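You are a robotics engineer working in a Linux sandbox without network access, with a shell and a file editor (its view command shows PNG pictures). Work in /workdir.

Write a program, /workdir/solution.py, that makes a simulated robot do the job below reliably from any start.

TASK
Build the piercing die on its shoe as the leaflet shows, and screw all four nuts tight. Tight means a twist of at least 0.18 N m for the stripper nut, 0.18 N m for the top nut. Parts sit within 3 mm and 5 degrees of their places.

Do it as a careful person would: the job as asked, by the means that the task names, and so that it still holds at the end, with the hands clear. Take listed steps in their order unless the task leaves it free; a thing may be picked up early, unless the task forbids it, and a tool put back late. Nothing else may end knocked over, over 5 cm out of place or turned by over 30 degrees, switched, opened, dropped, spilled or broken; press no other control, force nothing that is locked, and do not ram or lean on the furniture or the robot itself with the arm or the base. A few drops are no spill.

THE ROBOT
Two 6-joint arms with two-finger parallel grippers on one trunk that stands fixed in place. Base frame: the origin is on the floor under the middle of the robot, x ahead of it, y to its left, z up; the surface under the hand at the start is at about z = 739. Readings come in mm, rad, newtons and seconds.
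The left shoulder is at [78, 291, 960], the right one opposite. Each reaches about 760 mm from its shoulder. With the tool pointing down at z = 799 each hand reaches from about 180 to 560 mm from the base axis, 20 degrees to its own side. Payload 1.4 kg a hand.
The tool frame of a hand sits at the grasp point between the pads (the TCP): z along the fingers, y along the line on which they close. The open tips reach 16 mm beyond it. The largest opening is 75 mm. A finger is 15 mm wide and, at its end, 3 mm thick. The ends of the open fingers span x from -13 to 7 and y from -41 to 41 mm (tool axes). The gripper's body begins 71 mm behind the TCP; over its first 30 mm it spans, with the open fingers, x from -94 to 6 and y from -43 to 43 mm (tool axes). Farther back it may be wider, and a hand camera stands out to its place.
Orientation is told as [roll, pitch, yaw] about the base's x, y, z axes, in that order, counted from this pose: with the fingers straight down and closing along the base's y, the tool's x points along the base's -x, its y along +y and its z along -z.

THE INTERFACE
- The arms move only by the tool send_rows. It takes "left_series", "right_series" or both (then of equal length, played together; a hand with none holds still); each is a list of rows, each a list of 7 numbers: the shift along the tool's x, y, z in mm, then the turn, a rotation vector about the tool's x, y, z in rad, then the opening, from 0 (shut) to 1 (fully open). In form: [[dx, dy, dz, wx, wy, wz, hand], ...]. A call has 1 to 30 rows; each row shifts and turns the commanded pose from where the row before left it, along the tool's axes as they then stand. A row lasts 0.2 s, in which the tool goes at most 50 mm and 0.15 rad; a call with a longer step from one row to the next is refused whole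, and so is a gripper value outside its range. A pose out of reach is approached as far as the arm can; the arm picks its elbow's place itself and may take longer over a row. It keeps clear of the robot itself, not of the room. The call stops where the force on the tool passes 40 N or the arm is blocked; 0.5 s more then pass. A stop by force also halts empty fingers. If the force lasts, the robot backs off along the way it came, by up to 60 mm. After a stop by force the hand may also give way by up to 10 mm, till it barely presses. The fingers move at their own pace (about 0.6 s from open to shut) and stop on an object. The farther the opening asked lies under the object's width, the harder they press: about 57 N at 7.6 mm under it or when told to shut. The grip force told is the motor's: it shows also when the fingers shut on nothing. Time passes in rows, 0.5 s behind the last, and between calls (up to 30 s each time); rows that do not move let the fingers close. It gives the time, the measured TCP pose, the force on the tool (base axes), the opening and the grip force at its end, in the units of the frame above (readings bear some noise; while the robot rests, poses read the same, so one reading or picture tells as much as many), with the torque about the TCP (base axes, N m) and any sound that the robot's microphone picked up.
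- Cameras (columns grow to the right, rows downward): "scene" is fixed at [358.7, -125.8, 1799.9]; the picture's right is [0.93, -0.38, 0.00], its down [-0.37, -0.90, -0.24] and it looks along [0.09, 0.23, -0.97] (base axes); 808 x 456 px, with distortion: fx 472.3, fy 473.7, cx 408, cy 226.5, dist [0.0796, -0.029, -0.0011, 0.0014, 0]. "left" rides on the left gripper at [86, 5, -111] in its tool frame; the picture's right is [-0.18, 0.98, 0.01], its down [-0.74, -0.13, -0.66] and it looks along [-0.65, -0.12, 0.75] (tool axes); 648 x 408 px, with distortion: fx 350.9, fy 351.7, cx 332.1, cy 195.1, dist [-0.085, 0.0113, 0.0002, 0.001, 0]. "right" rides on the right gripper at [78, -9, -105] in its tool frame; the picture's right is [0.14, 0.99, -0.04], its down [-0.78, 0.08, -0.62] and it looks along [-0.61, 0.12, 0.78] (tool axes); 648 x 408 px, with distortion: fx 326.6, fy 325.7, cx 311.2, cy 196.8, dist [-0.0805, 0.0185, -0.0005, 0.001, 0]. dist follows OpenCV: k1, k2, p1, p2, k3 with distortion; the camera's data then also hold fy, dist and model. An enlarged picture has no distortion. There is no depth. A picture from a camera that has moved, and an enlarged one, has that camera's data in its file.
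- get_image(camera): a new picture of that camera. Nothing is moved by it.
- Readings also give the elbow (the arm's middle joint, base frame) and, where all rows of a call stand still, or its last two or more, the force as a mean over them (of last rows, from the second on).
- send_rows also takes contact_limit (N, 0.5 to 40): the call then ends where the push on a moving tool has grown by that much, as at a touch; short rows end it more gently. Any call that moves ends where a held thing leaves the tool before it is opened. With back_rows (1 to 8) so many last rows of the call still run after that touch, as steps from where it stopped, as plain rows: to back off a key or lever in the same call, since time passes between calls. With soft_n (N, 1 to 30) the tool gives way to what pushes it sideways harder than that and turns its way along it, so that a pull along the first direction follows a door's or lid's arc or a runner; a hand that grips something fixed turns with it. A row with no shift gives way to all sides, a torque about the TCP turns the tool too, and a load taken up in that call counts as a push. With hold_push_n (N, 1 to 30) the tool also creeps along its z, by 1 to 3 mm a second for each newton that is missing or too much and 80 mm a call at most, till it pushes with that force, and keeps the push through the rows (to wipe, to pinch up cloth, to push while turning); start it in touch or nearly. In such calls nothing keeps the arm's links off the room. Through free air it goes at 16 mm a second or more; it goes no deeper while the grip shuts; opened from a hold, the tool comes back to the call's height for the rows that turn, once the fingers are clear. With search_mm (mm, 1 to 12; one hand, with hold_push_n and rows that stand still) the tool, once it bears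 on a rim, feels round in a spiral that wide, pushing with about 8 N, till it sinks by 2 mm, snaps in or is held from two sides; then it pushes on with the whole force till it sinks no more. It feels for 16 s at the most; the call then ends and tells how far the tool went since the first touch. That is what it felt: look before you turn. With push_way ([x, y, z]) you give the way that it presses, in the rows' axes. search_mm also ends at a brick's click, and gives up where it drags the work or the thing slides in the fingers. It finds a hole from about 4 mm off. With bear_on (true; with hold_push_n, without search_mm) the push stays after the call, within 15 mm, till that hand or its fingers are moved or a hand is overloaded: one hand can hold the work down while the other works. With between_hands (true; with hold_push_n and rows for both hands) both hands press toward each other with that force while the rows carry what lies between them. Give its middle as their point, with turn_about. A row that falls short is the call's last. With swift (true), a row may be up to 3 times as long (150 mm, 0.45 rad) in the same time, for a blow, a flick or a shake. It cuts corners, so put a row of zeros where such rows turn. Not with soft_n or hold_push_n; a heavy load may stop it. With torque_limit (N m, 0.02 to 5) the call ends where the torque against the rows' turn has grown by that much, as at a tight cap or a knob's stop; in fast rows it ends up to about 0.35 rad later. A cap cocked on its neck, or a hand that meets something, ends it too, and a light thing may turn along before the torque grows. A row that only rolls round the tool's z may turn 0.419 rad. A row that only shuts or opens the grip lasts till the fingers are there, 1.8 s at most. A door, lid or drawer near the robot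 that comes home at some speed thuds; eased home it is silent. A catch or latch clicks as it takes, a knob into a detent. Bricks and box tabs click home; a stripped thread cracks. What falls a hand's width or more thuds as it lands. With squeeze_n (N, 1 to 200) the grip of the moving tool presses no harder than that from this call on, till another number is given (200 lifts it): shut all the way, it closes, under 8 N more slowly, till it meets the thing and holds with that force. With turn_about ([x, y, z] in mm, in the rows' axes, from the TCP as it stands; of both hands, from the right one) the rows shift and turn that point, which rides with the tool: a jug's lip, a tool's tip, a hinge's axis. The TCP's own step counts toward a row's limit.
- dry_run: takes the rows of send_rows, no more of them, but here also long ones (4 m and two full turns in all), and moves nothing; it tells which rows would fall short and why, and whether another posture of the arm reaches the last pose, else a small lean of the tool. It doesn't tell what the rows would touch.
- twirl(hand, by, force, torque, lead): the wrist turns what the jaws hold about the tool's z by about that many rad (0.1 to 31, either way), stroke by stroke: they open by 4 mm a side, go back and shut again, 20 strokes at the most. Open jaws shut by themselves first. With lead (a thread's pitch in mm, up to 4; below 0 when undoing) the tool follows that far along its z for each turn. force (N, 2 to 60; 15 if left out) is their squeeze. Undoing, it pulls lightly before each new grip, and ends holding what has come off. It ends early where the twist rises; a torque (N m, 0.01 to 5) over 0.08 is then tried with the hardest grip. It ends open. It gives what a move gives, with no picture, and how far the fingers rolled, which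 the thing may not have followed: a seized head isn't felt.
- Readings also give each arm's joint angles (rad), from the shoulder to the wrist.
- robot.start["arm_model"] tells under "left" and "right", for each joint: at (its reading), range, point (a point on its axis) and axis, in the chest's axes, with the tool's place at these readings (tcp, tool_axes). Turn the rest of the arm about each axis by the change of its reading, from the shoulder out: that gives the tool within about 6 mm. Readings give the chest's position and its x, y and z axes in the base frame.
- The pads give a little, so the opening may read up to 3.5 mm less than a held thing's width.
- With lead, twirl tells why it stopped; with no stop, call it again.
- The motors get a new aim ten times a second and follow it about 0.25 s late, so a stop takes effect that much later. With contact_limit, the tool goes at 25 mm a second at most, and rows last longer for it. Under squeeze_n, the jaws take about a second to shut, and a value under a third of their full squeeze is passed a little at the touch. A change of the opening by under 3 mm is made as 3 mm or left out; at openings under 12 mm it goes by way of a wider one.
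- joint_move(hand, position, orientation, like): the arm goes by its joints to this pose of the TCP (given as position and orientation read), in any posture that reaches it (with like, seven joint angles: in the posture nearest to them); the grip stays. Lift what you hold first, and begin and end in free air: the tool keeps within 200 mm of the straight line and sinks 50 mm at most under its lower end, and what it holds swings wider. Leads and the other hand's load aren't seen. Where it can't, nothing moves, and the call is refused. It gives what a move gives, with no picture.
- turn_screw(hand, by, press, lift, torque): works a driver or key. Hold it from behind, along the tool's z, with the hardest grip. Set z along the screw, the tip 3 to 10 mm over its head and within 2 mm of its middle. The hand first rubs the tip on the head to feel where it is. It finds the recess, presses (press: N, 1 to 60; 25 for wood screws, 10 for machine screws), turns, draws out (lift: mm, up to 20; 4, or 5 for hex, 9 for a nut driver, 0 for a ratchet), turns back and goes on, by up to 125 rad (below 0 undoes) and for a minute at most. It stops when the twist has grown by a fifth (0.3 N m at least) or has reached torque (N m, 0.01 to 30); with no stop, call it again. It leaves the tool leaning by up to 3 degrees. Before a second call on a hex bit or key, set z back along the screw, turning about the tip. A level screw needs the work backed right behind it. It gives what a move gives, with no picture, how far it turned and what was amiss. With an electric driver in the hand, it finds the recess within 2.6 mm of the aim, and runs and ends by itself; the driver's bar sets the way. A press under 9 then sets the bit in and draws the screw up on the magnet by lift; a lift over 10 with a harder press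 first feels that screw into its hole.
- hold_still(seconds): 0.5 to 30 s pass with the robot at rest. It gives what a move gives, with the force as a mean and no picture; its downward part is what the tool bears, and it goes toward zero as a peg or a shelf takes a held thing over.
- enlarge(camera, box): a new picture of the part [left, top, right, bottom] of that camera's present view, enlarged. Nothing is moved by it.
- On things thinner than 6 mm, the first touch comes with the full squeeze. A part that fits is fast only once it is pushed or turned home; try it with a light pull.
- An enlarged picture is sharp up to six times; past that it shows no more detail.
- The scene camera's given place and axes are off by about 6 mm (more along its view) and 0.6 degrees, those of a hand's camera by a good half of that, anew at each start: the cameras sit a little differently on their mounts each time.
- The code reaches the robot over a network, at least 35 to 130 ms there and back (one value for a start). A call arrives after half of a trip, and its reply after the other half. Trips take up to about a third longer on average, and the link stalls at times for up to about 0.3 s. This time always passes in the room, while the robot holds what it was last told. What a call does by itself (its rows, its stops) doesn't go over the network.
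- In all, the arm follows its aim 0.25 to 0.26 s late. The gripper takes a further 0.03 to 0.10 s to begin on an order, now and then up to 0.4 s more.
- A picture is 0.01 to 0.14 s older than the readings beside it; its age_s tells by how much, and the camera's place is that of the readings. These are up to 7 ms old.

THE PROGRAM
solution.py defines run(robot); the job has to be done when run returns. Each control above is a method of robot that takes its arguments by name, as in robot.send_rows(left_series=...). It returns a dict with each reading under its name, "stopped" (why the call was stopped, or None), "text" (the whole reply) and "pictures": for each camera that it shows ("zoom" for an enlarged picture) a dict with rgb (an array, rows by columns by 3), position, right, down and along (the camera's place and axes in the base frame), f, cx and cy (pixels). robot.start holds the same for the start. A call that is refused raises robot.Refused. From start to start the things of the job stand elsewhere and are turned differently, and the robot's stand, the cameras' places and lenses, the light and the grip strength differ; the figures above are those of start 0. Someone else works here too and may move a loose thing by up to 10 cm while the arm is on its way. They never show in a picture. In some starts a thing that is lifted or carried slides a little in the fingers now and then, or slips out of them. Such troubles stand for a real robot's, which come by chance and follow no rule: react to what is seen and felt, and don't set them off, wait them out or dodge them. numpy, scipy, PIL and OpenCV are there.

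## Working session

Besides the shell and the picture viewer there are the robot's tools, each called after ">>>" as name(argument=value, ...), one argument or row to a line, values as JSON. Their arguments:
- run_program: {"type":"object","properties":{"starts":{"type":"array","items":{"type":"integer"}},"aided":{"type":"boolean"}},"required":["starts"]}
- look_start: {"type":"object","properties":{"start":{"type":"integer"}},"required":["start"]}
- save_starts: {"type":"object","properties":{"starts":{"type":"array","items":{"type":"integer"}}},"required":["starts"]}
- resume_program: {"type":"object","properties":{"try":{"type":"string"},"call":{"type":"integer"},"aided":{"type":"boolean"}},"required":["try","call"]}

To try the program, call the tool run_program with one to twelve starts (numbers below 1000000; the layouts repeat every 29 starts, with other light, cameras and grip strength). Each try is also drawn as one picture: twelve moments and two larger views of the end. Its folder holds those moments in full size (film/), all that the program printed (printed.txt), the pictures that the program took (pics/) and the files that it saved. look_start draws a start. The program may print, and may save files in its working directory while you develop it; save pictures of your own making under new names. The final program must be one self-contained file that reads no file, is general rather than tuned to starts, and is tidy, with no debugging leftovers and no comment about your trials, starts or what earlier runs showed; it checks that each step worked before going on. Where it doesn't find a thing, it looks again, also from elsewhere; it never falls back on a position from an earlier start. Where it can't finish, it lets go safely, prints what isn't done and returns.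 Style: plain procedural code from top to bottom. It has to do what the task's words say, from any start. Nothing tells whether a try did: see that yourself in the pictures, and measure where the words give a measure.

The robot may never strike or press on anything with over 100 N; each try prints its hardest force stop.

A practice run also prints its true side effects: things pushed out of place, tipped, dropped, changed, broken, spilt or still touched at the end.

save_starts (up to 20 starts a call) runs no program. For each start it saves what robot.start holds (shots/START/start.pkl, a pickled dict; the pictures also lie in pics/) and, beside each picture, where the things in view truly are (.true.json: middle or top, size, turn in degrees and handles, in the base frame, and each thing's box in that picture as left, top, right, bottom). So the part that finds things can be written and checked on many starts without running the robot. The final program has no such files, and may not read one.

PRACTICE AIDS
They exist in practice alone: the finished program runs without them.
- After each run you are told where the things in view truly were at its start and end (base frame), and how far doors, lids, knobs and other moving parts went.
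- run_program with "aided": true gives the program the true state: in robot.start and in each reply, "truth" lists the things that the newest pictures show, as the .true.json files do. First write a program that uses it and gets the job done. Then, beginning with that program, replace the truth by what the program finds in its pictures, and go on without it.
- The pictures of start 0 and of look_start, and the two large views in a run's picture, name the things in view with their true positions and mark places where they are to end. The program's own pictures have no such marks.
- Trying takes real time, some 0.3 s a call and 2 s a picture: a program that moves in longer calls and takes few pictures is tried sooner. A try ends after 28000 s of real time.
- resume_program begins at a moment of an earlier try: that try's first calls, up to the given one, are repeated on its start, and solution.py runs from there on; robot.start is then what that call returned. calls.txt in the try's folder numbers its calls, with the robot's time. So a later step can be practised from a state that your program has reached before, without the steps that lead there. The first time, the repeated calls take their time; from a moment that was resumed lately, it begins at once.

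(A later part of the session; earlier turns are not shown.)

```bash
cd /workdir && cat src/55_survey.py src/80_job.py
```

```text
# ---------------------------------------------------------- finding things

PLAN_GRAIN = 1.25


def plan_of(view):
    """The view's edges as seen from straight above, as if all lay on the bench, and the plan's corner."""
    if 'plan' not in view.levels:
        eye = view.pose[:3, 3]
        coarse = 4 * PLAN_GRAIN
        grid = lambda xs, ys: np.stack(np.broadcast_arrays(xs[None, :], ys[:, None], world.table), -1)
        xs, ys = np.arange(100, 900, coarse), np.arange(-700, 700, coarse)
        points = grid(xs, ys)
        seen = length(points - eye) < 2 * (eye[2] - world.table)
        seen[seen] = in_sight(view, points[seen])
        seen[:8, :8] |= not seen.any()
        column, row, width, height = cv2.boundingRect(seen.astype(np.uint8))
        seen = np.kron(cv2.erode(seen.astype(np.uint8), None)[row:row + height, column:column + width], np.ones((4, 4), np.float32))
        corner = np.array([xs[column], ys[row]]) - 1.5 * PLAN_GRAIN
        points = grid(*(start + PLAN_GRAIN * np.arange(4 * count) for start, count in zip(corner, (width, height))))
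        blur = int(np.clip(.6 * PLAN_GRAIN * view.lens[0, 0] / (eye[2] - world.table), 1, 4))
        image = sample(smoothed(view, blur), pixels(view.lens, carry(inverse(view.pose), points)))
        view.levels['plan'] = edge_field(image) * seen[..., None], corner
    return view.levels['plan']


def resting(form, lean):
    """The pose of a shape that stands (0), lies (a quarter turn) or is upside down (a half) on level 0."""
    pose = frame(axes=rotation([0, lean, 0])) @ frame(-form.top * world.scale / 2 * UP)
    return shifted(pose, (form.solids[:, 2].max() * abs(np.sin(lean)) + form.top / 2 * abs(np.cos(lean))) * world.scale * UP)


def peaks(scores, count, apart):
    """Rows and columns of the highest scores that lie some cells apart."""
    found = []
    while len(found) < count and scores.max() > .1:
        row, column = np.unravel_index(scores.argmax(), scores.shape)
        cv2.circle(scores, (int(column), int(row)), apart, 0, -1)
        found.append((row, column))
    return found


def match_face(view, form, lean, level, count):
    """The poses on a level at which the outline of a shape's upper face matches a view best."""
    field, corner = plan_of(view)
    eye, rest = view.pose[:3, 3], resting(form, lean)
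    points, ways = model_edges(form, carry(inverse(rest), 1e4 * UP), .5)
    points, ways = carry(rest, points * world.scale), ways @ rest[:3, :3].T
    face = abs(ways[:, 2]) < .8
    height = np.median(points[face, 2])
    face &= abs(points[:, 2] - height) < 3.5
    zoom = (eye[2] - world.table) / (eye[2] - level - height)
    grain = max(PLAN_GRAIN, zoom * length(points[face, :2]).max() / 20)
    field = cv2.resize(field, None, fx=PLAN_GRAIN / grain, fy=PLAN_GRAIN / grain, interpolation=cv2.INTER_AREA)
    field = np.pad(cv2.GaussianBlur(field, (0, 0), .7), ((21, 21), (21, 21), (0, 0)))
    yaws = [0.] if form.circular and abs(np.sin(lean)) < .1 else np.arange(56 if lean else 28) * np.pi / 28
    scores = []
    for yaw in yaws:
        axes = rotation(yaw * UP)[:2].T
        columns, rows = np.round(points[face] @ axes * zoom / grain + 21).astype(int).T
        template = np.zeros((43, 43, 2), np.float32)
        np.add.at(template, (rows, columns), -doubled(ways[face] @ axes) / face.sum())
        scores.append(cv2.matchTemplate(field, template, cv2.TM_CCORR))
    turns, poses = np.argmax(scores, 0), []
    for row, column in peaks(np.max(scores, 0) * grain / PLAN_GRAIN, count, 8):
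        place = corner + (np.array([column, row]) + .5) * grain - PLAN_GRAIN / 2
        poses.append(upright(np.r_[eye[:2] + (place - eye[:2]) / zoom, level], yaws[turns[row, column]]) @ rest)
    return poses


def match_post(view, form, level, count):
    """The poses on a level at which a tall round shape matches a view best, sought on rings round the camera."""
    field, corner = plan_of(view)
    field = cv2.GaussianBlur(field, (0, 0), 1.2)
    eye = view.pose[:3, 3]
    turns = np.exp(1j * (np.arctan2(view.pose[1, 2], view.pose[0, 2]) + np.arange(-2, 2, .008))).astype(np.complex64)
    radii = np.arange(0, 1.5 * (eye[2] - level), 2.5)
    flat = lambda points: (points[:, 0] + 1j * points[:, 1]) * (eye[2] - world.table) / (eye[2] - points[:, 2])
    scores = []
    for ring, radius in enumerate(radii):
        if ring % 10 == 0:
            points, ways = model_edges(form, np.array([-radius - 12, 0, eye[2] - level]) / world.scale, 6)
        at = points * world.scale + [radius, 0, level]
        places = (np.outer(flat(at), turns) + complex(*(eye[:2] - corner))) / PLAN_GRAIN
        edges = sample(field, np.dstack([places.real, places.imag])).view(np.complex64)[..., 0]
        scores.append(-(np.exp(-2j * np.angle(flat(at + .01 * ways) - flat(at))) @ edges / turns ** 2).real / len(at))
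    places = [radii[row] * turns[column] for row, column in peaks(np.array(scores), count, 7)]
    return [frame([eye[0] + place.real, eye[1] + place.imag, level]) for place in places]


def tint_of(view, thing):
    """How much redder than green, and greener than blue, a thing is."""
    colours = colours_of(view, thing)
    if colours is None:
        return np.ones(2)
    red, green, blue = (colours / view.grey).T
    return np.median(np.array([red - green, green - blue]) / (red + green + blue + 20), 1)


def appraise(view, edges, thing, sway):
    """Fits a proposed thing to a view, and notes how well it agrees (worth) and how large it seems (size)."""
    thing.worth, thing.size = 0, 1
    (low, high), tint = TINTS[thing.shape.material], tint_of(view, thing)
    if np.any((tint < low) | (tint > high)):
        return
    if max(thing.shape.radius, thing.shape.top) > 30:
        thing.pose = at_height(search_picture(edges, thing, 16, grain=1.5), view, thing.pose[2, 3])
    spread, reaches = ([10, 10, 10], (7, 5, 3, 2)) if thing.shape.material == 'red' else ([4, 4, 30 * sway], (4, 2, 1))
    fit = fit_thing([edges], thing, spread + [sway, sway, .06], reaches)
    if fit.share > .5 and fit.count > 40:
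        thing.pose, thing.worth = at_height(fit.pose, view, thing.pose[2, 3]), (fit.share - .45) ** 2 * fit.count
        if thing.shape.material == 'brass':
            free = fit_thing([edges], thing, [30, 30, 30, .01, .01, .02], (1.5, 1))
            thing.size = length(fit.pose[:3, 3] - view.pose[:3, 3]) / length(free.pose[:3, 3] - view.pose[:3, 3])


def at_height(pose, view, height):
    """The pose moved to a height along a view's line of sight."""
    sight = pose[:3, 3] - view.pose[:3, 3]
    return shifted(pose, sight * (height - pose[2, 3]) / sight[2])


def proposals(view, kind, rests, sway=.01):
    """Things of a kind that a view may show in any of the rests (lean and height)."""
    form, found = SHAPES[kind], []
    edges = prepared(view, kind, 1.2 * (view.pose[2, 3] - world.table))
    for lean, height in rests:
        post = form.top > 3 * form.radius and not lean
        for pose in match_post(edges, form, height, 4) if post else match_face(edges, form, lean, height, 8):
            found.append(new_thing(kind, pose))
            appraise(view, edges, found[-1], sway)
    return [thing for thing in found if thing.worth > .3]


def merged(found):
    """The things of the right size that the proposals amount to, the surest first."""
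    things = []
    for thing in sorted(found, key=lambda thing: -thing.worth):
        for other in things:
            shift = middle_of(thing) - middle_of(other)
            if length(shift) < 15 and abs(shift[2]) < 5 and abs(lean_of(thing.pose) - lean_of(other.pose)) < .5:
                other.worth += thing.worth
                other.pose = shifted(other.pose, shift * thing.worth / other.worth)
                other.size += (thing.size - other.size) * thing.worth / other.worth
                break
        else:
            things.append(Record(**vars(thing)))
    return sorted((thing for thing in things if .93 < thing.size < 1.04), key=lambda thing: -thing.worth)


def view_over(place, height=165., tilt=0., arm=None, turn=0.):
    """Takes a hand to where its camera sees a place, with about that tilt and turned by about that much either way."""
    arm = arm or min(arms.values(), key=lambda arm: length(place - SHOULDERS[arm.hand]))
    poses = np.array([upright(place, yaw) for yaw in YAWS])[:, None] @ [viewpoint(arm, np.zeros(3), 0, tilt, height) for tilt in TILTS]
    ahead = .5 * bearing(arm, place) if place[0] > 330 else -1.3 * np.sign(SHOULDERS[arm.hand][1])
    turns = abs(wrapped(YAWS - (yaw_of(arm.pose) if turn else ahead)))
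    costs = pose_costs(arm, poses, 0, 0, obstacles(arm.held)) + 8 * (turns[:, None] - turn) ** 2 + 15 * (TILTS - tilt) ** 2
    park(other_arm(arm))
    if np.isinf(costs).all():
        goal = viewpoint(arm, place, bearing(arm, place), .8, height + 40)
    else:
        goal = poses[np.unravel_index(costs.argmin(), costs.shape)]
    arm.grip = 0.
    travel(arm, goal)
    return arm


def bench_places(shift):
    xs = np.arange(300, 640, 110) + shift
    return [np.array([x, y + shift, world.table]) for y, order in ((-360, 1), (-90, -1), (90, 1), (360, -1)) for x in xs[::order]]


def places_round(place):
    """Where to look for something that was at a place: there, round it, and then all over the bench."""
    near = [place] + [place + 130 * way for way in PRISM_FACES[:16:3]]
    return [np.r_[np.clip(spot[:2], [230, -520], [680, 520]), world.table] for spot in near] + bench_places(0)


def move_die(base, pose):
    shoe = pose @ inverse(base.seat)
    for thing in fitted():
        thing.pose = shoe @ thing.seat


def match_die(view, base):
    """Seeks the die in a view by the part that the next one goes on; tells whether it is there."""
    start, fits = base.pose, []
    for error in (-.06, 0, .06):
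        for pose in match_face(view, base.shape, 0, start[2, 3] + error * (view.pose[2, 3] - start[2, 3]), 3):
            move_die(base, upright(pose[:3, 3], yaw_of(start) + wrapped(yaw_of(pose) - yaw_of(start), np.pi)))
            fits.append(fit_thing([view], base, [20, 20, 20, .05, .05, .06], (8, 4, 2, 1)))
    best = max((fit for fit in fits if fit.count > 100), key=lambda fit: (fit.share - .5) * fit.count, default=None)
    seen = best is not None and best.share > .56
    move_die(base, level(at_height(best.pose, view, start[2, 3])) if seen else start)
    return seen


def find_die(base, arm=None):
    for place in places_round(base.pose[:3, 3]):
        with suppress(Unfinished):
            if match_die(whole_view(view_over(place, 200, arm=arm)), base):
                return
    raise Unfinished('the %s is not to be seen' % base.kind)


def shoe_in_scene():
    """Seeks the shoe with the scene camera; tells whether it shows."""
    scene = make_view(world.robot.start['pictures']['scene'])
    places = pixels(scene.lens, carry(inverse(scene.pose), [(x, y, world.table) for x in (200, 680) for y in (-280, 300)]))
    box = np.clip(np.r_[places.min(0), places.max(0)], 0, scene.rgb.shape[1::-1] * 2).astype(int)
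    return match_die(make_view(world.robot.enlarge(camera='scene', box=box.tolist())['pictures']['zoom']), world.shoe)


def get_bearings():
    """Finds the shoe and calibrates both arms on it, anew if it has been moved meanwhile."""
    for attempt in range(3):
        for arm in arms.values():
            park(arm)
        if attempt == 2 or not shoe_in_scene():
            find_die(world.shoe)
        before, world.sightings = world.shoe.pose, []
        if all(calibrate(arm) for arm in arms.values()):
            measured, world.shoe.pose = world.shoe.pose, before
            if attempt == 2 or not shoe_in_scene() or length(difference(before, world.shoe.pose)[:2]) < 8:
                world.shoe.pose = measured
                return
    raise Unfinished('the cameras on the hands do not make out the shoe')


def lacking(kind):
    return next(len(step.places) for step in STEPS if step.kind == kind) - len(loose(kind) + fitted(kind))


def level_under(place):
    """The height of the highest known thing at a place, else that of the bench."""
    covers = [cover_of(thing) for thing in world.things]
    return max([world.table] + [pose[2, 3] + solids[0, 6] for pose, solids in covers if beside(carry(inverse(pose), place), solids[0]) < 2])


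def take_note(kind, thing):
    """Enters a thing in the list; a rack is entered together with the parts in it, the stripper plate with its stand."""
    if kind in RACKS:
        world.things += [new_thing(kind, thing.pose @ frame([x, 0, PERCHES[kind] * world.scale])) for x in solids_of(thing)[1:3, 0]]
        thing = new_thing('rack', thing.pose)
    elif kind in PERCHES:
        world.things.append(new_thing('stand', shifted(thing.pose, (world.table - thing.pose[2, 3]) * UP)))
    world.things.append(thing)


def survey():
    """Finds the parts in views of the whole bench. Of things that look alike, those of the right size count."""
    found = {step.kind: [] for step in STEPS}
    for shift in (0, -55):
        world.things = [world.shoe]
        for place in bench_places(shift):
            with suppress(Unfinished):
                view = whole_view(view_over(place))
                for kind in found:
                    perch = 0 if kind in RACKS else PERCHES.get(kind, 0)
                    found[kind] += proposals(view, RACKS.get(kind, kind), [(0, world.table + perch * world.scale)])
        entries = [(kind, thing) for kind in found for thing in merged(found[kind])]
        for kind, thing in sorted(entries, key=lambda entry: max(entry[1].size - .98, 0) / .012 - np.log(entry[1].worth)):
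            thing.pose = level(thing.pose)
            if thing.worth > 8 and all(level_under(thing.pose[:3, 3] + 7 * way) == world.table for way in PRISM_FACES[::4]):
                if lacking(kind):
                    take_note(kind, thing)
                elif kind.endswith('nut'):
                    thing.kind = 'stranger'
                    world.things.append(thing)
        if not any(lacking(step.kind) for step in STEPS):
            break
    places = [thing.pose[:3, 3] for thing in world.things if thing.kind != 'stranger']
    world.bench = (places @ PRISM_FACES[:16].T).max(0)


def lying_about(view, kind, place, lost, sway):
    """Things of a kind, not known yet, that a view shows in any rest on the bench or on the things near a place."""
    form = SHAPES[kind]
    leans = np.array([0, 1, 2])[:3 if kind.endswith('nut') else 2 if form.waist else 1] * np.pi / 2
    perch = world.table + PERCHES.get(kind, 0) * world.scale
    heights = {level_under(place + [x, y, 0]) for x in range(-60, 61, 15) for y in range(-60, 61, 15)} | {world.table, perch}
    heights = {round((height - world.table) / 6): height for height in sorted(heights, reverse=True)}.values()
    things = []
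    for thing in merged(proposals(view, kind, [(lean, height) for lean in leans for height in heights], sway)):
        middle, foot = middle_of(thing), box_corners(thing)[:, 2].min()
        perched = kind in PERCHES and lean_of(thing.pose) < .2 and abs(foot - perch) < 4
        supported = abs(foot - level_under(middle)) < 6 + 20 * sway or perched and (not lost or length(middle - middle_of(lost)) < 130)
        if supported and all(length(middle - middle_of(other)) > 18 for other in world.things if other.shape is form):
            things.append(thing)
    return things


def settled(thing):
    """The thing, set exactly on the face on which it nearly rests."""
    rest = upright((0, 0, 0), yaw_of(thing.pose)) @ resting(thing.shape, round(2 * lean_of(thing.pose) / np.pi) * np.pi / 2)
    turn = difference(thing.pose, rest)[3:]
    if length(turn) < .1:
        thing.pose = turned(thing.pose, turn, middle_of(thing))
    return thing


def seek(kind, lost):
    """Looks for a part, first where it was lost, and makes sure of it by a close look from another side."""
    for place in places_round(middle_of(lost or world.shoe)):
        with suppress(Unfinished):
            for guess in lying_about(whole_view(view_over(place)), kind, place, lost, .01)[:2]:
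                middle = middle_of(guess)
                arm = view_over(middle, 60 + top_of(guess) - middle[2], .3, turn=.7)
                for thing in lying_about(look(arm, box_corners(guess, 25)), kind, middle, lost, .1)[:1]:
                    if thing.worth > 4 and length(middle_of(thing) - middle) < 20:
                        world.things.append(settled(thing))
                        return
    raise Unfinished('a %s is not to be found' % kind)

# ----------------------------------------------------------------- the job

def shift_part(grasp):
    grip_part(grasp)
    lift_part(grasp.arm)
    set_down(grasp.arm, grasp.goal)


def choose_grasp(kind, goal, rise):
    """The best grasp on a loose part of a kind; one that has fallen over is first stood up, one that lies awkwardly brought nearer."""
    for thing in loose(kind):
        if lean_of(thing.pose) > .6:
            tumble = thing.shape.waist and best_tumble(thing)
            if not tumble:
                raise Unfinished('a fallen %s cannot be stood up' % kind)
            shift_part(tumble)
            raise Missing(thing)
    for _ in range(3):
        on_die = [thing for thing in loose(kind) if beside(carry(inverse(world.shoe.pose), middle_of(thing)), solids_of(world.shoe)[0]) < 5]
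        things = on_die or loose(kind)
        grasps = [grasp for grasp in (best_grasp(thing, goal, rise) for thing in things) if grasp]
        best = min(grasps, key=lambda grasp: grasp.cost, default=None)
        if best and best.cost < 9 + world.variety:
            break
        relays = [grasp for grasp in (best_relay(thing, goal, rise) for thing in things) if grasp]
        relay = min(relays, key=lambda grasp: grasp.cost, default=None)
        if not relay or best and best.cost < relay.cost + (10 if kind in RACKS else 3):
            break
        shift_part(relay)
        best = None
    if not best:
        raise Unfinished('no %s can be reached' % kind)
    return best


def place_part(step, base, home, entry):
    """Takes a part to its place on the die and lets go; gives the hand, the part and its seat."""
    grasp = choose_grasp(step.kind, shifted(level(base.pose) @ home, step.short * UP), entry - step.short + 14)
    arm, thing, goal = grasp.arm, grasp.thing, inverse(level(base.pose)) @ grasp.goal
    grip_part(grasp)
    try:
        (start_nut if step.kind.endswith('nut') else insert)(arm, base, goal, entry - step.short, step.push)
        let_go(arm)
        if step.short:
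            press_on_top(arm, thing, step.push)
    except Missing:
        if length(difference(thing.pose, base.pose @ goal)[:2]) > 10:
            raise
        let_go(arm)
    rise_clear(arm)
    return arm, thing, shifted(goal, -step.short * UP)


def fit_part(step, place):
    """Puts a part in its place, screws it tight if it is a nut, and checks that it is home."""
    base, nut = fitted(step.base)[0], step.kind.endswith('nut')
    home = frame(np.array([place, 0, step.home]) * world.scale)
    entry = (step.entry - step.home) * world.scale
    on_stud = [thing for thing in loose(step.kind) if nut and length(difference(thing.pose, base.pose @ home)[:2]) < 11]
    arm, thing, seat = (None, on_stud[0], home) if on_stud else place_part(step, base, home, entry)
    if nut:
        arm = screw_down(thing, base, seat, entry)
    inspect(arm, thing, base, seat, entry)
    thing.seat = base.seat @ seat


def empty_hands():
    for arm in arms.values():
        if arm.held:
            set_down(arm, best_spot(arm))


def build(step, place):
    """Fits a part, seeking it when it is lost and trying in other ways when that fails."""
    lost, failures, trouble = None, 0, Unfinished('the %s keeps getting lost' % step.kind)
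    for _ in range(24):
        world.variety = min(2. * failures, 4.)
        try:
            empty_hands()
            if lacking(step.kind) and (lost or not loose(step.kind)):
                seek(step.kind, lost)
            lost = None
            return fit_part(step, place)
        except Missing as missing:
            lost = missing.args[0]
            world.things = obstacles(lost)
            failures += .2
        except Unfinished as failure:
            trouble, failures = failure, failures + 1
            if failures > 5:
                break
    raise trouble


def run(robot):
    start_up(robot)
    try:
        get_bearings()
        survey()
        for step in STEPS:
            base = fitted(step.base)[0]
            for place in sorted(step.places, key=lambda x: -carry(base.pose, [x, 0, 0])[0]):
                build(step, place)
        print('The die is built and its four nuts are tight.')
    except (Unfinished, robot.Refused) as trouble:
        left = ['%d x %s' % (len(step.places) - len(fitted(step.kind)), step.kind) for step in STEPS if len(fitted(step.kind)) < len(step.places)]
        print('Stopped because %s. Not fitted: %s.' % (trouble, ', '.join(left)))
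    with suppress(Unfinished, Missing, robot.Refused):
        empty_hands()
    for arm in arms.values():
        with suppress(Unfinished, Missing, robot.Refused):
            park(arm)
```

```bash
cd /workdir && cat src/30_arm.py; sed -n '/^def viewpoint/,/^def calibrate/p' src/50_calib.py
```

```text
# -------------------------------------------------------------------- arms
# Joints: swing, shoulder, elbow (0 when straight), wrist pitch, wrist sway, wrist roll.
# The readings come from the motors; arm.offset is what the true joints have more than they.

SHOULDERS = {'left': np.array([60., 300., 960.]), 'right': np.array([60., -300., 960.])}
SHOULDER_OFFSET, UPPER_ARM, FOREARM, WRIST_LINK, ELBOW_BEND = 20., 264., 252.3, 73.8, .2399
WRIST_IN_TOOL = np.array([-44., 0., -166.4])
LOWEST = np.array([-2.5, -1.5, .25, -1.52, -1.5, -2.04])
HIGHEST = np.array([2.5, 2.0, 2.75, 1.52, 1.5, 2.04])
JOINT_LAG = np.array([.0012, .0035, .001, .007, .008, .0095])
FULL_OPENING = 75.
TIP = np.array([1., 0., 16.])


def joints_of(hand, poses):
    """Inverse kinematics, also of stacked poses; out of reach the elbow comes out as 0."""
    x, y, z, place = (poses[..., :3, i] for i in range(4))
    wrist = place + WRIST_IN_TOOL[0] * x + WRIST_IN_TOOL[2] * z - SHOULDERS[hand]
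    swing = np.arctan2(wrist[..., 1], wrist[..., 0])
    cos, sin = np.cos(swing), np.sin(swing)
    x_side, y_side, z_side = (axis[..., 1] * cos - axis[..., 0] * sin for axis in (x, y, z))
    pitch = np.arctan2(z[..., 0] * cos + z[..., 1] * sin, z[..., 2]) % (2 * np.pi)
    out = np.hypot(wrist[..., 0], wrist[..., 1]) - SHOULDER_OFFSET - WRIST_LINK * np.sin(pitch)
    high = wrist[..., 2] - WRIST_LINK * np.cos(pitch)
    elbow = np.arccos(np.clip((out ** 2 + high ** 2 - UPPER_ARM ** 2 - FOREARM ** 2) / (2 * UPPER_ARM * FOREARM), -1, 1))
    shoulder = np.arctan2(out, high) - np.arctan2(FOREARM * np.sin(elbow), UPPER_ARM + FOREARM * np.cos(elbow))
    return np.stack([swing, shoulder, elbow, pitch - shoulder - elbow - ELBOW_BEND,
                     np.arcsin(np.clip(z_side, -1, 1)), np.arctan2(-x_side, y_side)], -1)


def kinematics(hand, joints):
    """The tool's pose at these joint angles, and its Jacobian."""
    swing, shoulder, elbow, bend, sway, roll = joints
    ahead, side = np.array([np.cos(swing), np.sin(swing), 0]), np.array([-np.sin(swing), np.cos(swing), 0])
    points = [SHOULDERS[hand], SHOULDERS[hand] + SHOULDER_OFFSET * ahead]
    for link, angle in ((UPPER_ARM, shoulder), (FOREARM, shoulder + elbow), (WRIST_LINK, shoulder + elbow + ELBOW_BEND + bend)):
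        along = np.sin(angle) * ahead + np.cos(angle) * UP
        points.append(points[-1] + link * along)
    across = np.cos(angle) * ahead - np.sin(angle) * UP
    z = np.cos(sway) * along + np.sin(sway) * side
    level = np.cos(sway) * side - np.sin(sway) * along
    axes = np.array([np.cos(roll) * across - np.sin(roll) * level, np.cos(roll) * level + np.sin(roll) * across, z]).T
    pose = frame(points[-1] - axes @ WRIST_IN_TOOL, axes)
    hinges = np.array([UP, side, side, side, -across, -z])
    return pose, np.hstack([np.cross(hinges, pose[:3, 3] - np.array(points + points[-1:])), hinges]).T


def joint_range(arm):
    """The true joint angles within which both they and the readings keep to the limits."""
    return LOWEST + np.maximum(arm.offset, 0), HIGHEST + np.minimum(arm.offset, 0)


def joint_margin(arm, poses):
    """How far the joint nearest to its limit is from it; for the elbow, 150 mm of reach count as 1."""
    joints, (low, high) = joints_of(arm.hand, poses), joint_range(arm)
    return np.minimum(np.minimum(joints - low, high - joints).min(-1), .43 * (joints[..., 2] ** 2 - low[2] ** 2))


def motor_pose(arm, pose):
    return kinematics(arm.hand, joints_of(arm.hand, pose) - arm.offset)[0]


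def true_pose(arm, reading):
    return kinematics(arm.hand, joints_of(arm.hand, reading) + arm.offset)[0]


def take_readings(reply):
    for hand, arm in arms.items():
        roll, pitch, yaw = reply[hand + '_orientation']
        axes = rotation([0, 0, yaw]) @ rotation([0, pitch, 0]) @ rotation([roll, 0, 0]) @ np.diag([-1., 1., -1.])
        arm.reading = frame(reply[hand + '_position'], axes)
        arm.pose = true_pose(arm, arm.reading)
        arm.opening = reply[hand + '_opening']
        arm.force = np.array(reply.get(hand + '_mean force', reply[hand + '_contact_force']))
        arm.torque = np.array(reply[hand + '_ft_torque'])
        if arm.held:
            arm.held.pose = arm.pose @ arm.hold


def row_to(arm, command):
    """The row that takes the robot's commanded pose to this one, in the tenths of a mm that it counts in."""
    step = inverse(arm.command) @ command
    row = np.r_[step[:3, 3].round(1), rotation_vector(step).round(5), arm.grip / FULL_OPENING]
    arm.command = arm.command @ frame(row[:3], rotation(row[3:6]))
    return row.tolist()


def play(arm, poses, rest=1, **limits):
    """Sends a row for each of these true poses, leading each joint by its friction, and then rows of rest."""
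    joints = joints_of(arm.hand, arm.reading)
    rows = []
    for pose in poses:
        wanted = joints_of(arm.hand, pose) - arm.offset
        wanted += JOINT_LAG * np.clip((wanted - joints) / .001, -1, 1)
        joints = np.clip(joints, wanted - JOINT_LAG, wanted + JOINT_LAG)
        start = arm.command
        move = difference(start, kinematics(arm.hand, wanted)[0])
        count = 1 + int(max(length(move[:3]) / 49, length(move[3:]) / .149) / (3 if limits.get('swift') else 1))
        rows += [row_to(arm, stepped(start, move * (i + 1) / count)) for i in range(count)]
        arm.aim = pose
    rows += [row_to(arm, arm.command)] * rest
    for first in range(0, len(rows), 30):
        reply = world.robot.send_rows(**{arm.hand + '_series': rows[first:first + 30]}, **limits)
        take_readings(reply)
        if reply['stopped'] or any('out of reach' in key for key in reply):
            arm.command, arm.aim = arm.reading, arm.pose
            break
    if arm.held and (arm.opening < .5 * arm.width or 'left the tool' in str(reply['stopped'])):
        thing, arm.held = arm.held, None
        raise Missing(thing)
    return reply


def gentle(count):
    """Shares of a way, row by row, with a gentle start and end."""
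    speeds = np.minimum(1, .4 * np.minimum(np.arange(count) + 1, count - np.arange(count)))
    return np.cumsum(speeds) / speeds.sum()


def paced(path, step, turn):
    """Poses along a path of poses, at most a step and a turn apart."""
    moves = np.array([difference(a, b) for a, b in zip(path, path[1:])])
    marks = np.r_[0, np.cumsum(np.maximum(length(moves[:, :3]) / step, length(moves[:, 3:]) / turn) + 1e-9)]
    places = np.interp(gentle(int(np.ceil(marks[-1] + min(marks[-1], 1.5)))) * marks[-1], marks, np.arange(len(path)))
    legs = np.minimum(places.astype(int), len(moves) - 1)
    return [stepped(path[leg], moves[leg] * (place - leg)) for leg, place in zip(legs, places)]


def glide(arm, goal, step=15., rest=1, **limits):
    """Moves the aim in a straight line."""
    return play(arm, paced([arm.aim, goal], step, .13), rest, **limits)


def set_grip(arm, opening, rest=3, **limits):
    arm.grip = float(np.clip(opening, 0, FULL_OPENING))
    play(arm, [], rest, **limits)


def within_reach(arm, pose):
    """The pose, pitched forward and drawn in as far as the joints ask for."""
    ahead = unit((pose[:3, 3] - SHOULDERS[arm.hand]) * [1, 1, 0])
    low, high = joint_range(arm)
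    for _ in range(60):
        joints = joints_of(arm.hand, pose)
        if joints[2] > low[2] and joints[3] < high[3]:
            break
        pose = shifted(turned(pose, .015 * np.cross(ahead, UP)), -.5 * ahead)
    return kinematics(arm.hand, np.clip(joints, low, high))[0]


def travel(arm, goal):
    """Moves to a goal over everything that stands on the bench: up, across and down."""
    goal = within_reach(arm, goal)
    for _ in range(3):
        play(arm, paced(free_path(arm, goal), 20 if arm.held else 40, .13))
        if length(difference(arm.pose, goal)[:3]) < 14:
            arm.command = stepped(arm.command, difference(arm.aim, arm.pose) * .3)
            return
        arm.aim = arm.pose
    raise Unfinished('the %s arm is held up on its way' % arm.hand)


def free_path(arm, goal):
    """Poses on the way to a goal. A part is carried only as high as the things under it ask for, so that it cannot fall far."""
    ends, balls, things = np.array([within_reach(arm, arm.aim), goal]), body_points(arm), obstacles(arm.held)
    first, last = joints_of(arm.hand, ends)
    line = np.array([kinematics(arm.hand, joints)[0] for joints in np.linspace(first, last, 3 + int(abs(last - first).max() / .04))])
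    raised = lambda index, height: within_reach(arm, shifted(line[index], (height - line[index, 2, 3]) * UP))
    away = length(line[:, None, :3, 3] - ends[:, :3, 3]) + 60 * length(line[:, None, :3, 1] - ends[:, :3, 1])
    margins = np.minimum((np.maximum(clearance(ends, balls, things) - 1, 6) + .5 * away).min(1), 20 if arm.held else 28)
    heights, low = np.maximum(line[:, 2, 3], ends[:, 2, 3].min()), np.arange(len(line))
    while len(low) and heights.max() < world.table + 330:
        lack = margins[low] - clearance(np.array([raised(index, heights[index]) for index in low]), balls, things)
        low = low[lack > 0]
        heights[low] += np.maximum(lack[lack > 0], 6)
    marks = np.r_[0, np.cumsum(length(np.diff(line[:, :2, 3], axis=0)))]
    heights = (heights - bool(arm.held) * np.maximum(abs(marks[:, None] - marks) - 15, 0)).max(1)
    up, down = ([raised(index, height) for height in np.arange(line[index, 2, 3], heights[index], 20)] for index in (0, -1))
    return [arm.aim] + up + [raised(*entry) for entry in enumerate(heights)] + down[::-1]


# -------------------------------------------------------------- collisions

# Sections of a finger: z, x of its front edge, thickness; its back is flat.
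FINGER = np.array([[16, -4, 3.4], [6, -13, 5.2], [-11, -26, 8.2], [-54, -52, 25.5], [-71, -60, 25.5]])
FINGER_BACK = 6.5
TRUNK = np.array([slab(380, 940, 0, 0, 832)] + [rod(x, y, 156, 0, 1000) for x, y, _ in SHOULDERS.values()])


def hand_points(arm, opening, grain=3.):
    """Balls (x, y, z, radius) that cover the hand, in the tool's frame."""
    balls = []
    for z in np.r_[np.arange(16, -20, -.8 * grain), np.arange(-20, -70, -2 * grain)]:
        front, thick = (np.interp(-z, -FINGER[:, 0], FINGER[:, i]) for i in (1, 2))
        corners = np.array([(front, 0), (front, thick), (FINGER_BACK, thick), (FINGER_BACK, 0)])
        rim = [point for a, b in zip(corners, corners[1:])
               for point in np.linspace(a, b, 1 + int(length(b - a) / grain / (1.4 if z > -20 else 3)), endpoint=False)]
        balls += [(x, side * (opening / 2 + y), z, 0) for x, y in rim + [corners[-1]] for side in (1, -1)]
    balls += [(x, y, -76, 13) for x in (-80, -55, -30, -5) for y in (-36, -18, 0, 18, 36)]
    balls += [(-44, y, -112, 12) for y in (-90, -70, 70, 90)]
    eye = arm.mount[:3, 3] - 10 * arm.mount[:3, 2]
    balls += [(*eye, 30), (45, 0, -125, 24), (-44, 0, -120, 52), (*WRIST_IN_TOOL, 50)]
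    return np.array(balls, float)


def body_points(arm):
    """Balls that cover the hand and what it holds."""
    balls = hand_points(arm, max(arm.opening, arm.grip), 8)
    if arm.held:
        long, wide, _, _, top = solids_of(arm.held)[0, 2:7]
        faces = [(x, y, z) for x in np.linspace(-long, long, 7) for y in (-wide, 0, wide) for z in (0, top / 2, top)]
        balls = np.vstack([balls, np.c_[carry(arm.hold, faces), np.zeros(len(faces))]])
    return balls


def cover_of(thing):
    """A level pose and solids in its frame that cover a thing."""
    if lean_of(thing.pose) < .2:
        return level(thing.pose), solids_of(thing)
    pose = upright(middle_of(thing), yaw_of(thing.pose))
    long, wide, top = carry(inverse(pose), box_corners(thing)).max(0)
    return pose, np.array([slab(2 * long, 2 * wide, 0, 0, top)])


def beside(points, solid):
    """How far points lie outside a solid's outline."""
    x, y, long, wide, radius = solid[:5]
    past = abs(points[..., :2] - [x, y]) - [long - radius, wide - radius]
    return length(np.maximum(past, 0)) + np.minimum(past.max(-1), 0) - radius


def clearance(poses, balls, things, bench=True):
    """Least distance of the balls, at each of the tool's poses, from the trunk, the things and all that is under them."""
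    points = (balls[:, :3] @ poses[:, :3, :3].transpose(0, 2, 1) + poses[:, None, :3, 3]).astype(np.float32)
    radii = np.broadcast_to(balls[:, 3], points.shape[:2])
    room = points[..., 2] - world.table - radii if bench else np.full(radii.shape, 30.)
    for pose, solids in [(frame(), TRUNK)] + [cover_of(thing) for thing in things]:
        near = points[..., 2] - radii < pose[2, 3] + solids[:, 6].max() + 30
        extent = abs(pose[:2, :2]) @ (abs(solids[:, :2]) + solids[:, 2:4]).max(0)
        for axis in (0, 1):
            near &= abs(points[..., axis] - pose[axis, 3]) - radii < extent[axis] + 30
        if near.any():
            local = carry(inverse(pose), points[near])
            gap = room[near]
            for solid in solids:
                flat, high = beside(local, solid), local[:, 2] - solid[6]
                outside = np.hypot(np.maximum(flat, 0), np.maximum(high, 0))
                gap = np.minimum(gap, outside + np.minimum(np.maximum(flat, high), 0) - radii[near])
            room[near] = gap
    return room.min(1)
def viewpoint(arm, place, yaw, tilt, height):
    """The tool's pose, so high over a place, from which its camera sees the place clear of the fingers."""
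    axes = tool_axes(yaw, tilt)
    window = np.array([40., 0., 16.])
    sight = axes @ (window - arm.mount[:3, 3])
    return frame(place - axes @ window + sight * (height + (axes @ window)[2]) / sight[2], axes)


def park(arm):
    side = np.sign(SHOULDERS[arm.hand][1])
    arm.grip = 0. if arm.held else FULL_OPENING
    goal = frame([270, 430 * side, world.table + 230], tool_axes(.5 * side, .15))
    if length(difference(arm.aim, goal)[:3]) > 30:
        travel(arm, goal)


def solve_calibration():
    """Fits both arms' joint offsets and camera mounts, the shoe's pose and the parts' size to all sightings of the shoe."""
    shoe = world.shoe
    doubt = np.r_[JOINT_DOUBT, MOUNT_DOUBT, JOINT_DOUBT, MOUNT_DOUBT, 30, 30, 10, .3, .05]
    for _ in range(6):
        values = np.concatenate([np.r_[arm.offset, arm.mount_error] for arm in arms.values()] + [[0, 0, world.table - 739, 0, world.scale - 1]])
        matrix, vector = np.diag(1 / doubt ** 2), -values / doubt ** 2
        for hand, joints, seen in world.sightings:
            arm, first = arms[hand], 12 * HANDS.index(hand)
            tool, rates = kinematics(hand, joints + arm.offset)
            camera = tool @ arm.mount
            found = camera @ frame(seen[:3, 3] * world.scale, seen[:3, :3])
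            jacobian = np.zeros((6, 29))
            jacobian[:, first:first + 6] = rates
            jacobian[:3, first:first + 6] += np.cross(rates[3:].T, found[:3, 3] - tool[:3, 3]).T
            jacobian[:3, first + 6:first + 9] = jacobian[3:, first + 9:first + 12] = tool[:3, :3]
            jacobian[:3, first + 9:first + 12] = np.cross(tool[:3, :3].T, found[:3, 3] - camera[:3, 3]).T
            jacobian[[0, 1, 2, 5], [24, 25, 26, 27]] = -1
            jacobian[:3, 28] = camera[:3, :3] @ seen[:3, 3]
            noise = np.array([.9, .9, .9, .005, .005, .004])
            miss = difference(found, shoe.pose) / noise
            jacobian /= noise[:, None]
            trust = 1 / max(1, length(miss) / 5)
            matrix += trust * jacobian.T @ jacobian
            vector += trust * jacobian.T @ miss
        for first, arm in zip((6, 18), arms.values()):
            if arm.fingers:
                lever = arm.mount[:3, :3] @ arm.fingers.place
                jacobian = np.hstack([np.eye(3), np.cross(np.eye(3), lever).T])
                matrix[first:first + 6, first:first + 6] += jacobian.T @ arm.fingers.trust @ jacobian
                vector[first:first + 6] -= jacobian.T @ arm.fingers.trust @ (arm.mount[:3, 3] + lever)
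        step = np.linalg.solve(matrix, vector)
        for first, arm in zip((0, 12), arms.values()):
            aim = motor_pose(arm, arm.aim)
            arm.offset = arm.offset + step[first:first + 6]
            arm.mount_error = arm.mount_error + step[first + 6:first + 12]
            arm.mount = stepped(arm.told_mount, arm.mount_error)
            arm.aim, arm.pose = true_pose(arm, aim), true_pose(arm, arm.reading)
        shoe.pose = stepped(shoe.pose, np.r_[step[24:27], 0, 0, step[27]])
        world.table, world.scale = shoe.pose[2, 3], world.scale + step[28]


def finger_edges(opening):
    """Points on the outline that the camera sees of the fingers, and its directions."""
    points, ways = [], []
    for side in (1, -1):
        back = [(FINGER_BACK, side * (opening / 2 + thick), z) for z, _, thick in FINGER[:4]]
        front = [(x, side * (opening / 2), z) for z, x, _ in FINGER[:4]]
        for line in (np.array(back), np.array(front)):
            for start, end in zip(line, line[1:]):
                points += list(np.linspace(start, end, 14)[1:-1])
                ways += [unit(end - start)] * 12
    return np.array(points), np.array(ways)


def sight_fingers(arm, views):
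    """Finds the fingers' outline in views with different backgrounds."""
    for view in views:
        view.pose = inverse(view.tool) @ view.pose
    fits = [fit_edges(views, lambda view, pose: finger_edges(view.opening), frame([0, y, z]), [3, 3, 3, .002, .002, .002], (3, 1.5, .8), frame(), frame())
            for y in (-2, 2) for z in (-3, 3)]
    found = max(fits, key=lambda fit: fit.share)
    if found.share > .35:
        arm.fingers = Record(place=carry(inverse(arm.mount), found.pose[:3, 3]), trust=np.linalg.inv(20 * found.covariance[:3, :3] + .1 * np.eye(3)))
    return found


def sight_shoe(arm, first):
    """Measures the shoe from where the hand is and adds that to the calibration."""
    shoe = world.shoe
    view = look(arm, box_corners(shoe, 70 if first else 25))
    if first:
        start = search_picture(view, shoe, 80, np.linspace(-.16, .16, 9), (.9, .95, 1, 1.05, 1.1), 2.)
    else:
        start = search_picture(view, shoe, 25, (-.04, 0, .04), (.97, 1, 1.03), 1.5)
    found = fit_thing([view], shoe, [40, 40, 40, .15, .15, .15], (6, 3, 1.5, .8), start)
    if found.share > .45 and found.count > 150:
        seen = inverse(arm.pose @ arm.mount) @ found.pose
        world.sightings.append((arm.hand, joints_of(arm.hand, arm.reading), frame(seen[:3, 3] / world.scale, seen[:3, :3])))
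        solve_calibration()
        grey = np.median(colours_of(view, new_thing('shoe', found.pose)), 0) + 1
        arm.greys.append(grey / grey.mean())


def calibrate(arm):
```

```bash
cd /workdir && cat dev/sh.py dev/ms.sh dev/sum.py; python3 dev/sum.py '036*' 700
```

```text
import sys,cv2,glob,os,numpy as np
# usage: sh.py cols run id id-id cCALL fFILM run id ...
cols=int(sys.argv[1]);ims=[]
def pics_of(d):
    F=sorted((f for f in glob.glob(d+'/pics/*[a-z].json') if 'true' not in f),key=lambda f:int(os.path.basename(f).split('_')[0]))
    C=[int(l.split()[0]) for l in open(d+'/calls.txt') if l.split()[0].isdigit() and l.split()[3] in('enlarge','get_image')]
    return dict(zip(C[::-1],F[::-1]))
for a in sys.argv[2:]:
    if 'start' in a: d='/workdir/runs/'+a;continue
    if a[0]=='c': fs=[pics_of(d)[int(a[1:])][:-4]+'png']
    elif a[0]=='f': fs=[sorted(glob.glob(d+'/film/*.png'))[int(a[1:])]]
    else: fs=[f'{d}/dbg/{i:04d}.jpg' for i in range(int(a.split('-')[0]),int(a.split('-')[-1])+1)]
    for f in fs:
        im=cv2.imread(f);W,H=(648,408) if cols<4 else (486,306) if cols<5 else (388,280)
        s=min(W/im.shape[1],H/im.shape[0]);im=cv2.resize(im,None,fx=s,fy=s,interpolation=cv2.INTER_AREA)[:H,:W]
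        if a[0]=='c': im=(255*(im/255.)**.7).astype(np.uint8)
        ims.append(np.pad(im,((0,H-im.shape[0]),(0,W-im.shape[1]),(0,0))))
while len(ims)%cols: ims.append(ims[0]*0)
cv2.imwrite('/workdir/tmp/a.png',np.vstack([np.hstack(ims[i:i+cols]) for i in range(0,len(ims),cols)]))
#!/bin/bash
# ms.sh run from to : compact list of misses
echo "== $1"; awk -F'[][ ]' "\$2>=$2 && \$2<=$3" /workdir/runs/$1/log.txt | grep -E " miss \[.*axis|bear|GRIP|RAISE|height|FIND|WORK|match" | sed -E 's/^\[([0-9]+) [0-9]+\] +/\1 /; s/ +/ /g; s/\[ /[/g; s/miss //; s/axis //; s/push /p/; s/over floor/of/' | cut -c1-120
import sys,re,glob
# one line per part: calls, work rounds, heights, raises
for d in sorted(glob.glob('/workdir/runs/%s'%sys.argv[1]),key=lambda d:(d.split('_')[0],int(d.split('start')[1]))):
    out=[];c0=None
    for l in open(d+'/log.txt'):
        m=re.match(r'\[(\d+) (\d+)\] +(.*)',l)
        if not m: continue
        c,t,s=int(m[1]),int(m[2]),m[3]
        if s.startswith('FIT'):
            if c0 is None: c0=c;out.append('| '+''.join(w[:2] for w in s.split()[1:3]))
            else: out.append('again')
        elif s.startswith('WORK'): out.append(('w' if 'True' in s else 'FAIL')+s.split()[2])
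        elif s.startswith('RAISE'): out.append('<%s@%s %d>'%(s.split()[2][:4],s.split()[-2],c))
        elif s.startswith('SET_DOWN'): out.append('relay')
        elif s.startswith('FIND_DIE'): out.append('FINDDIE')
        elif s.startswith('!'): out.append('!%d%s'%(c,'slip' if 'left the tool' in s else 'force' if 'force' in s[:120] else ''))
        elif s.startswith('height'): h=s.split()[1]
        elif s.startswith('DONE'): out.append('h%s c%d'%(h,c-c0));c0=None
    print(d.split('/')[-1],c,t,' '.join(out)[-int(sys.argv[2]) if len(sys.argv)>2 else 0:])
036_start2 609 777 FINDDIE | stgu w16 h-0.3 c35 | stgu !187slip <Miss@play 187> again w13 h0.01 c49 | stpl <Unfi@grip_part 234> again w13 h0.12 c46 | gupi w28 h0.29 c48 | gupi FAIL81 !489force !490 !491 !494 !497 !500 !501 !502 !503 !506 !507 !510 !513 !514 !517 !518 !519 !522 !525 !528 !529 !530 !533 !534 w116 !537 !538 !539 !540 h2.13 c225 | disp !543 !544 <Miss@locate 545> !547 !549 again !551 !553 !555 !557 !558 !560 !563 !566 !567 !570 !571 !574 !575 !578 !579 !580 !581 !582 !583 !584 !585 !586 w26 !589 !590 !591 !592 h0.64 c52 | disp !595 !597 !599 !601 !602 !604 !607
036_start4 762 910 07> again w18 h-0.05 c46 | stgu w12 h0.26 c31 | stpl w11 h0.47 c32 | gupi w19 h0.57 c43 | gupi w25 h0.47 c45 | disp <Miss@locate 304> again w36 h-1.59 c63 | disp w90 h-2.17 c109 | pupl <Unfi@miss_of 494> <Unfi@miss_of 504> <Unfi@miss_of 514> <Unfi@insert 514> relay again <Unfi@miss_of 540> <Unfi@miss_of 550> <Unfi@miss_of 560> <Unfi@insert 560> relay again <Unfi@miss_of 588> <Unfi@miss_of 598> <Unfi@miss_of 608> <Unfi@insert 608> relay again <Unfi@miss_of 635> <Unfi@miss_of 645> <Unfi@miss_of 655> <Unfi@insert 655> relay again <Unfi@miss_of 683> <Unfi@miss_of 693> <Unfi@miss_of 703> <Unfi@insert 703> relay again <Unfi@miss_of 732>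 <Unfi@miss_of 742> <Unfi@miss_of 752> <Unfi@insert 752> relay
036_start6 466 1082 | stgu w16 h-0.07 c34 <Unfi@seek 220> <Unfi@seek 269> <Unfi@seek 318> <Unfi@seek 367> <Unfi@seek 416> <Unfi@seek 465>
036_start7 828 1146 28 again relay <Miss@choose_grasp 377> again w20 FINDDIE <Unfi@inspect 426> again w7 h-1.48 c140 | disp <Miss@locate 453> again relay <Miss@choose_grasp 494> again w16 h0.01 c86 | pupl <Unfi@miss_of 556> <Unfi@miss_of 566> <Unfi@miss_of 576> <Unfi@insert 576> relay again <Unfi@miss_of 602> <Unfi@miss_of 612> <Unfi@miss_of 622> <Unfi@insert 622> relay again <Unfi@miss_of 651> <Unfi@miss_of 661> <Unfi@miss_of 671> <Unfi@insert 671> relay again <Unfi@miss_of 700> <Unfi@miss_of 710> <Unfi@miss_of 720> <Unfi@insert 720> relay again <Unfi@miss_of 749> <Unfi@miss_of 759> <Unfi@miss_of 769> <Unfi@insert 769> relay again <Unfi@miss_of 797> <Unfi@miss_of 807> <Unfi@miss_of 817> <Unfi@insert 817> relay
036_start8 609 768 | stgu w13 h0.15 c31 | stgu w12 h-0.42 c31 | stpl w13 h0.28 c34 | gupi FAIL72 FAIL63 FAIL63 <Unfi@insert 457> relay again <Miss@locate 467> again relay <Miss@choose_grasp 503> again w19 h1.08 c316 | gupi <Unfi@miss_of 570> w32
036_start10 788 1322 | stgu w12 h0.25 c36 | stgu w15 h-0.01 c37 | stpl relay w11 h-0.17 c58 | gupi w37 h0.38 c60 | gupi w23 FINDDIE <Miss@height_on_axis 377> <Miss@height_on_axis 378> again w25 h0.18 c99 | disp w27 h-2.39 c46 | disp <Miss@locate 480> !492 <Unfi@seek 541> <Unfi@seek 596> <Unfi@seek 659> <Unfi@seek 724> <Unfi@seek 787>
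036_start11 645 994 FINDDIE | stgu w13 h-0.36 c33 | stgu w12 h-0.96 c31 | stpl w11 h0.1 c32 | gupi w30 h1.85 c52 | gupi w11 h1.01 c31 | disp <Miss@locate 394> again <Miss@locate 401> again <Miss@locate 408> again <Miss@locate 415> again <Miss@locate 424> again <Miss@locate 431> again <Miss@locate 438> again <Miss@locate 445> again <Miss@locate 452> again <Miss@locate 459> again <Miss@locate 466> again w66 h-0.24 c164 | disp <Miss@locate 563> !595 again <Miss@locate 606> !640 again <Unfi@choose_grasp 644> again <Unfi@choose_grasp 644> again <Unfi@choose_grasp 644> again <Unfi@choose_grasp 644> again <Unfi@choose_grasp 644>
036_start13 452 665 <Unfi@travel 6> | stgu w12 h0.23 c31 | stgu w12 h-0.2 c35 | stpl w11 h-1.5 c35 | gupi w34 FINDDIE <Unfi@inspect 263> again w11 h-0.42 c90 | gupi w26 h0.26 c47 | disp <Miss@locate 345> again w17 h1.38 c46 | disp <Miss@locate 391> again <Miss@locate 400>
036_start14 723 909 stgu w13 h0.09 c33 | stpl w12 h0.33 c35 | gupi w11 h0.41 c32 | gupi w12 h0.39 c31 | disp w67 h0.23 c87 | disp <Miss@locate 358> again <Miss@locate 365> again w17 h0.13 c50 | pupl relay <Unfi@miss_of 447> <Unfi@miss_of 457> <Unfi@miss_of 467> <Unfi@insert 467> relay again <Unfi@miss_of 495> <Unfi@miss_of 505> <Unfi@miss_of 515> <Unfi@insert 515> relay again <Unfi@miss_of 550> <Unfi@miss_of 560> <Unfi@miss_of 570> <Unfi@insert 570> relay again <Unfi@miss_of 596> <Unfi@miss_of 606> <Unfi@miss_of 616> <Unfi@insert 616> relay again <Unfi@miss_of 644> <Unfi@miss_of 654> <Unfi@miss_of 664> <Unfi@insert 664> relay again <Unfi@miss_of 693> <Unfi@miss_of 703> <Unfi@miss_of 713> <Unfi@insert 713> relay
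036_start15 916 1713 | stgu w15 h-0.32 c34 | stgu w12 h-0.06 c30 | stpl w12 h0.28 c35 | gupi w16 h0.62 c37 | gupi w19 h0.07 c38 | disp w69 h-2.13 c88 | disp <Miss@locate 403> again <Miss@locate 414> again <Miss@locate 424> !431slip again relay !463slip <Miss@play 463> again relay <Miss@choose_grasp 525> again <Miss@locate 540> again <Miss@locate 563> again <Miss@locate 576> again <Miss@locate 623> again <Miss@locate 636> again <Miss@locate 649> again <Miss@locate 662> again <Miss@locate 677> again <Miss@locate 694> again <Miss@locate 753> again relay <Miss@choose_grasp 792> again <Miss@locate 811> again relay <Miss@choose_grasp 853> again
036_start17 500 737 | stgu w13 h0.26 c31 | stgu w13 h0.07 c32 | stpl w38 h-0.39 c58 | gupi <Unfi@miss_of 262> <Unfi@miss_of 288> w14 h0.62 c89 | gupi w13 h2.28 c36 | disp <Miss@locate 353> again relay <Miss@choose_grasp 422> again w26 h1.69 c128 | disp <Miss@locate 482> !490
036_start19 479 687 | stgu w16 h0.11 c35 | stgu w14 h-0.23 c35 | stpl w14 h-0.34 c34 | gupi w18 <Unfi@inspect 276> again w50 h1.36 c101 | gupi w15 h1.31 c32 | disp <Miss@locate 374> again <Miss@locate 389> again <Miss@locate 404> again <Miss@locate 419> again <Miss@locate 426> again <Miss@locate 435> !457 again <Unfi@choose_grasp 478> again <Unfi@choose_grasp 478> again <Unfi@choose_grasp 478> again <Unfi@choose_grasp 478>
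```

```bash
cd /workdir && python3 dev/sh.py 4 036_start4 303 306 307 308 036_start7 295 298 299 300 036_start14 248 251 252 253; awk -F'[][ ]' '$2>=478 && $2<=496' runs/036_start4/log.txt | cut -c1-170
```

```text
[478 570]    fit [300] punch plate share 0.68 210 d [-0.37  0.27 -0.15 -0.   -0.   -0.06]
[479 572]    steer 1 [-1.7  1.5 -0.8  0.1  0.2  0.3]
[480 572]    fit [301] punch plate share 0.59 240 d [-0.41  1.78  0.27 -0.   -0.    0.12]
[483 575]    steer 3 [-0.4 -0.5 -0.3 -0.  -0.1  0.2]
[484 576]   gripped 48.6 of 49.15 punch plate(521,63,-0.9 y96 l0)
[486 578]    fit [302] punch plate share 0.61 223 d [-0.16  0.13  0.69 -0.26  0.13 -0.35]
[487 582]    travel left (367,49,856 y-82 t15) miss [-0.1  2.7 -1.8  0.5  0.3 -0.3]
[488 582]    fit [303] shoe share 0.92 58 d [-0.22 -0.93  2.59 -0.21  0.35  0.16]
[488 582]    fit [304] shoe share 0.91 58 d [-0.21 -0.94  2.59 -0.21  0.35  0.17]
[488 582]    fit [305] shoe share 0.92 58 d [-0.22 -0.93  2.6  -0.21  0.35  0.17]
[489 582]    fit [306] punch plate share 0.57 222 d [ 0.22  0.78  0.57 -0.01  0.    0.24]
[490 584]    steer 1 [-0.2 -1.9  1.7 -0.2 -0.1  0.4]
[491 584]    fit [307] shoe share 1.0 29 d [ 0.49  2.33 -0.47  0.01 -0.    0.17]
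[493 587]    fit [308] shoe share 0.0 0 d [0. 0. 0. 0. 0. 0.]
[494 587]    fit [309] shoe share 0.0 0 d [0. 0. 0. 0. 0. 0.]
[494 587]    fit [310] shoe share 0.0 0 d [0. 0. 0. 0. 0. 0.]
[494 587]    fit [311] shoe share 0.0 0 d [0. 0. 0. 0. 0. 0.]
[494 587] RAISE miss_of Unfinished the shoe is out of sight at miss_of 187
[496 589]    fit [312] punch plate share 0.66 223 d [-0.26  0.3   0.31  0.   -0.35 -0.16]
```

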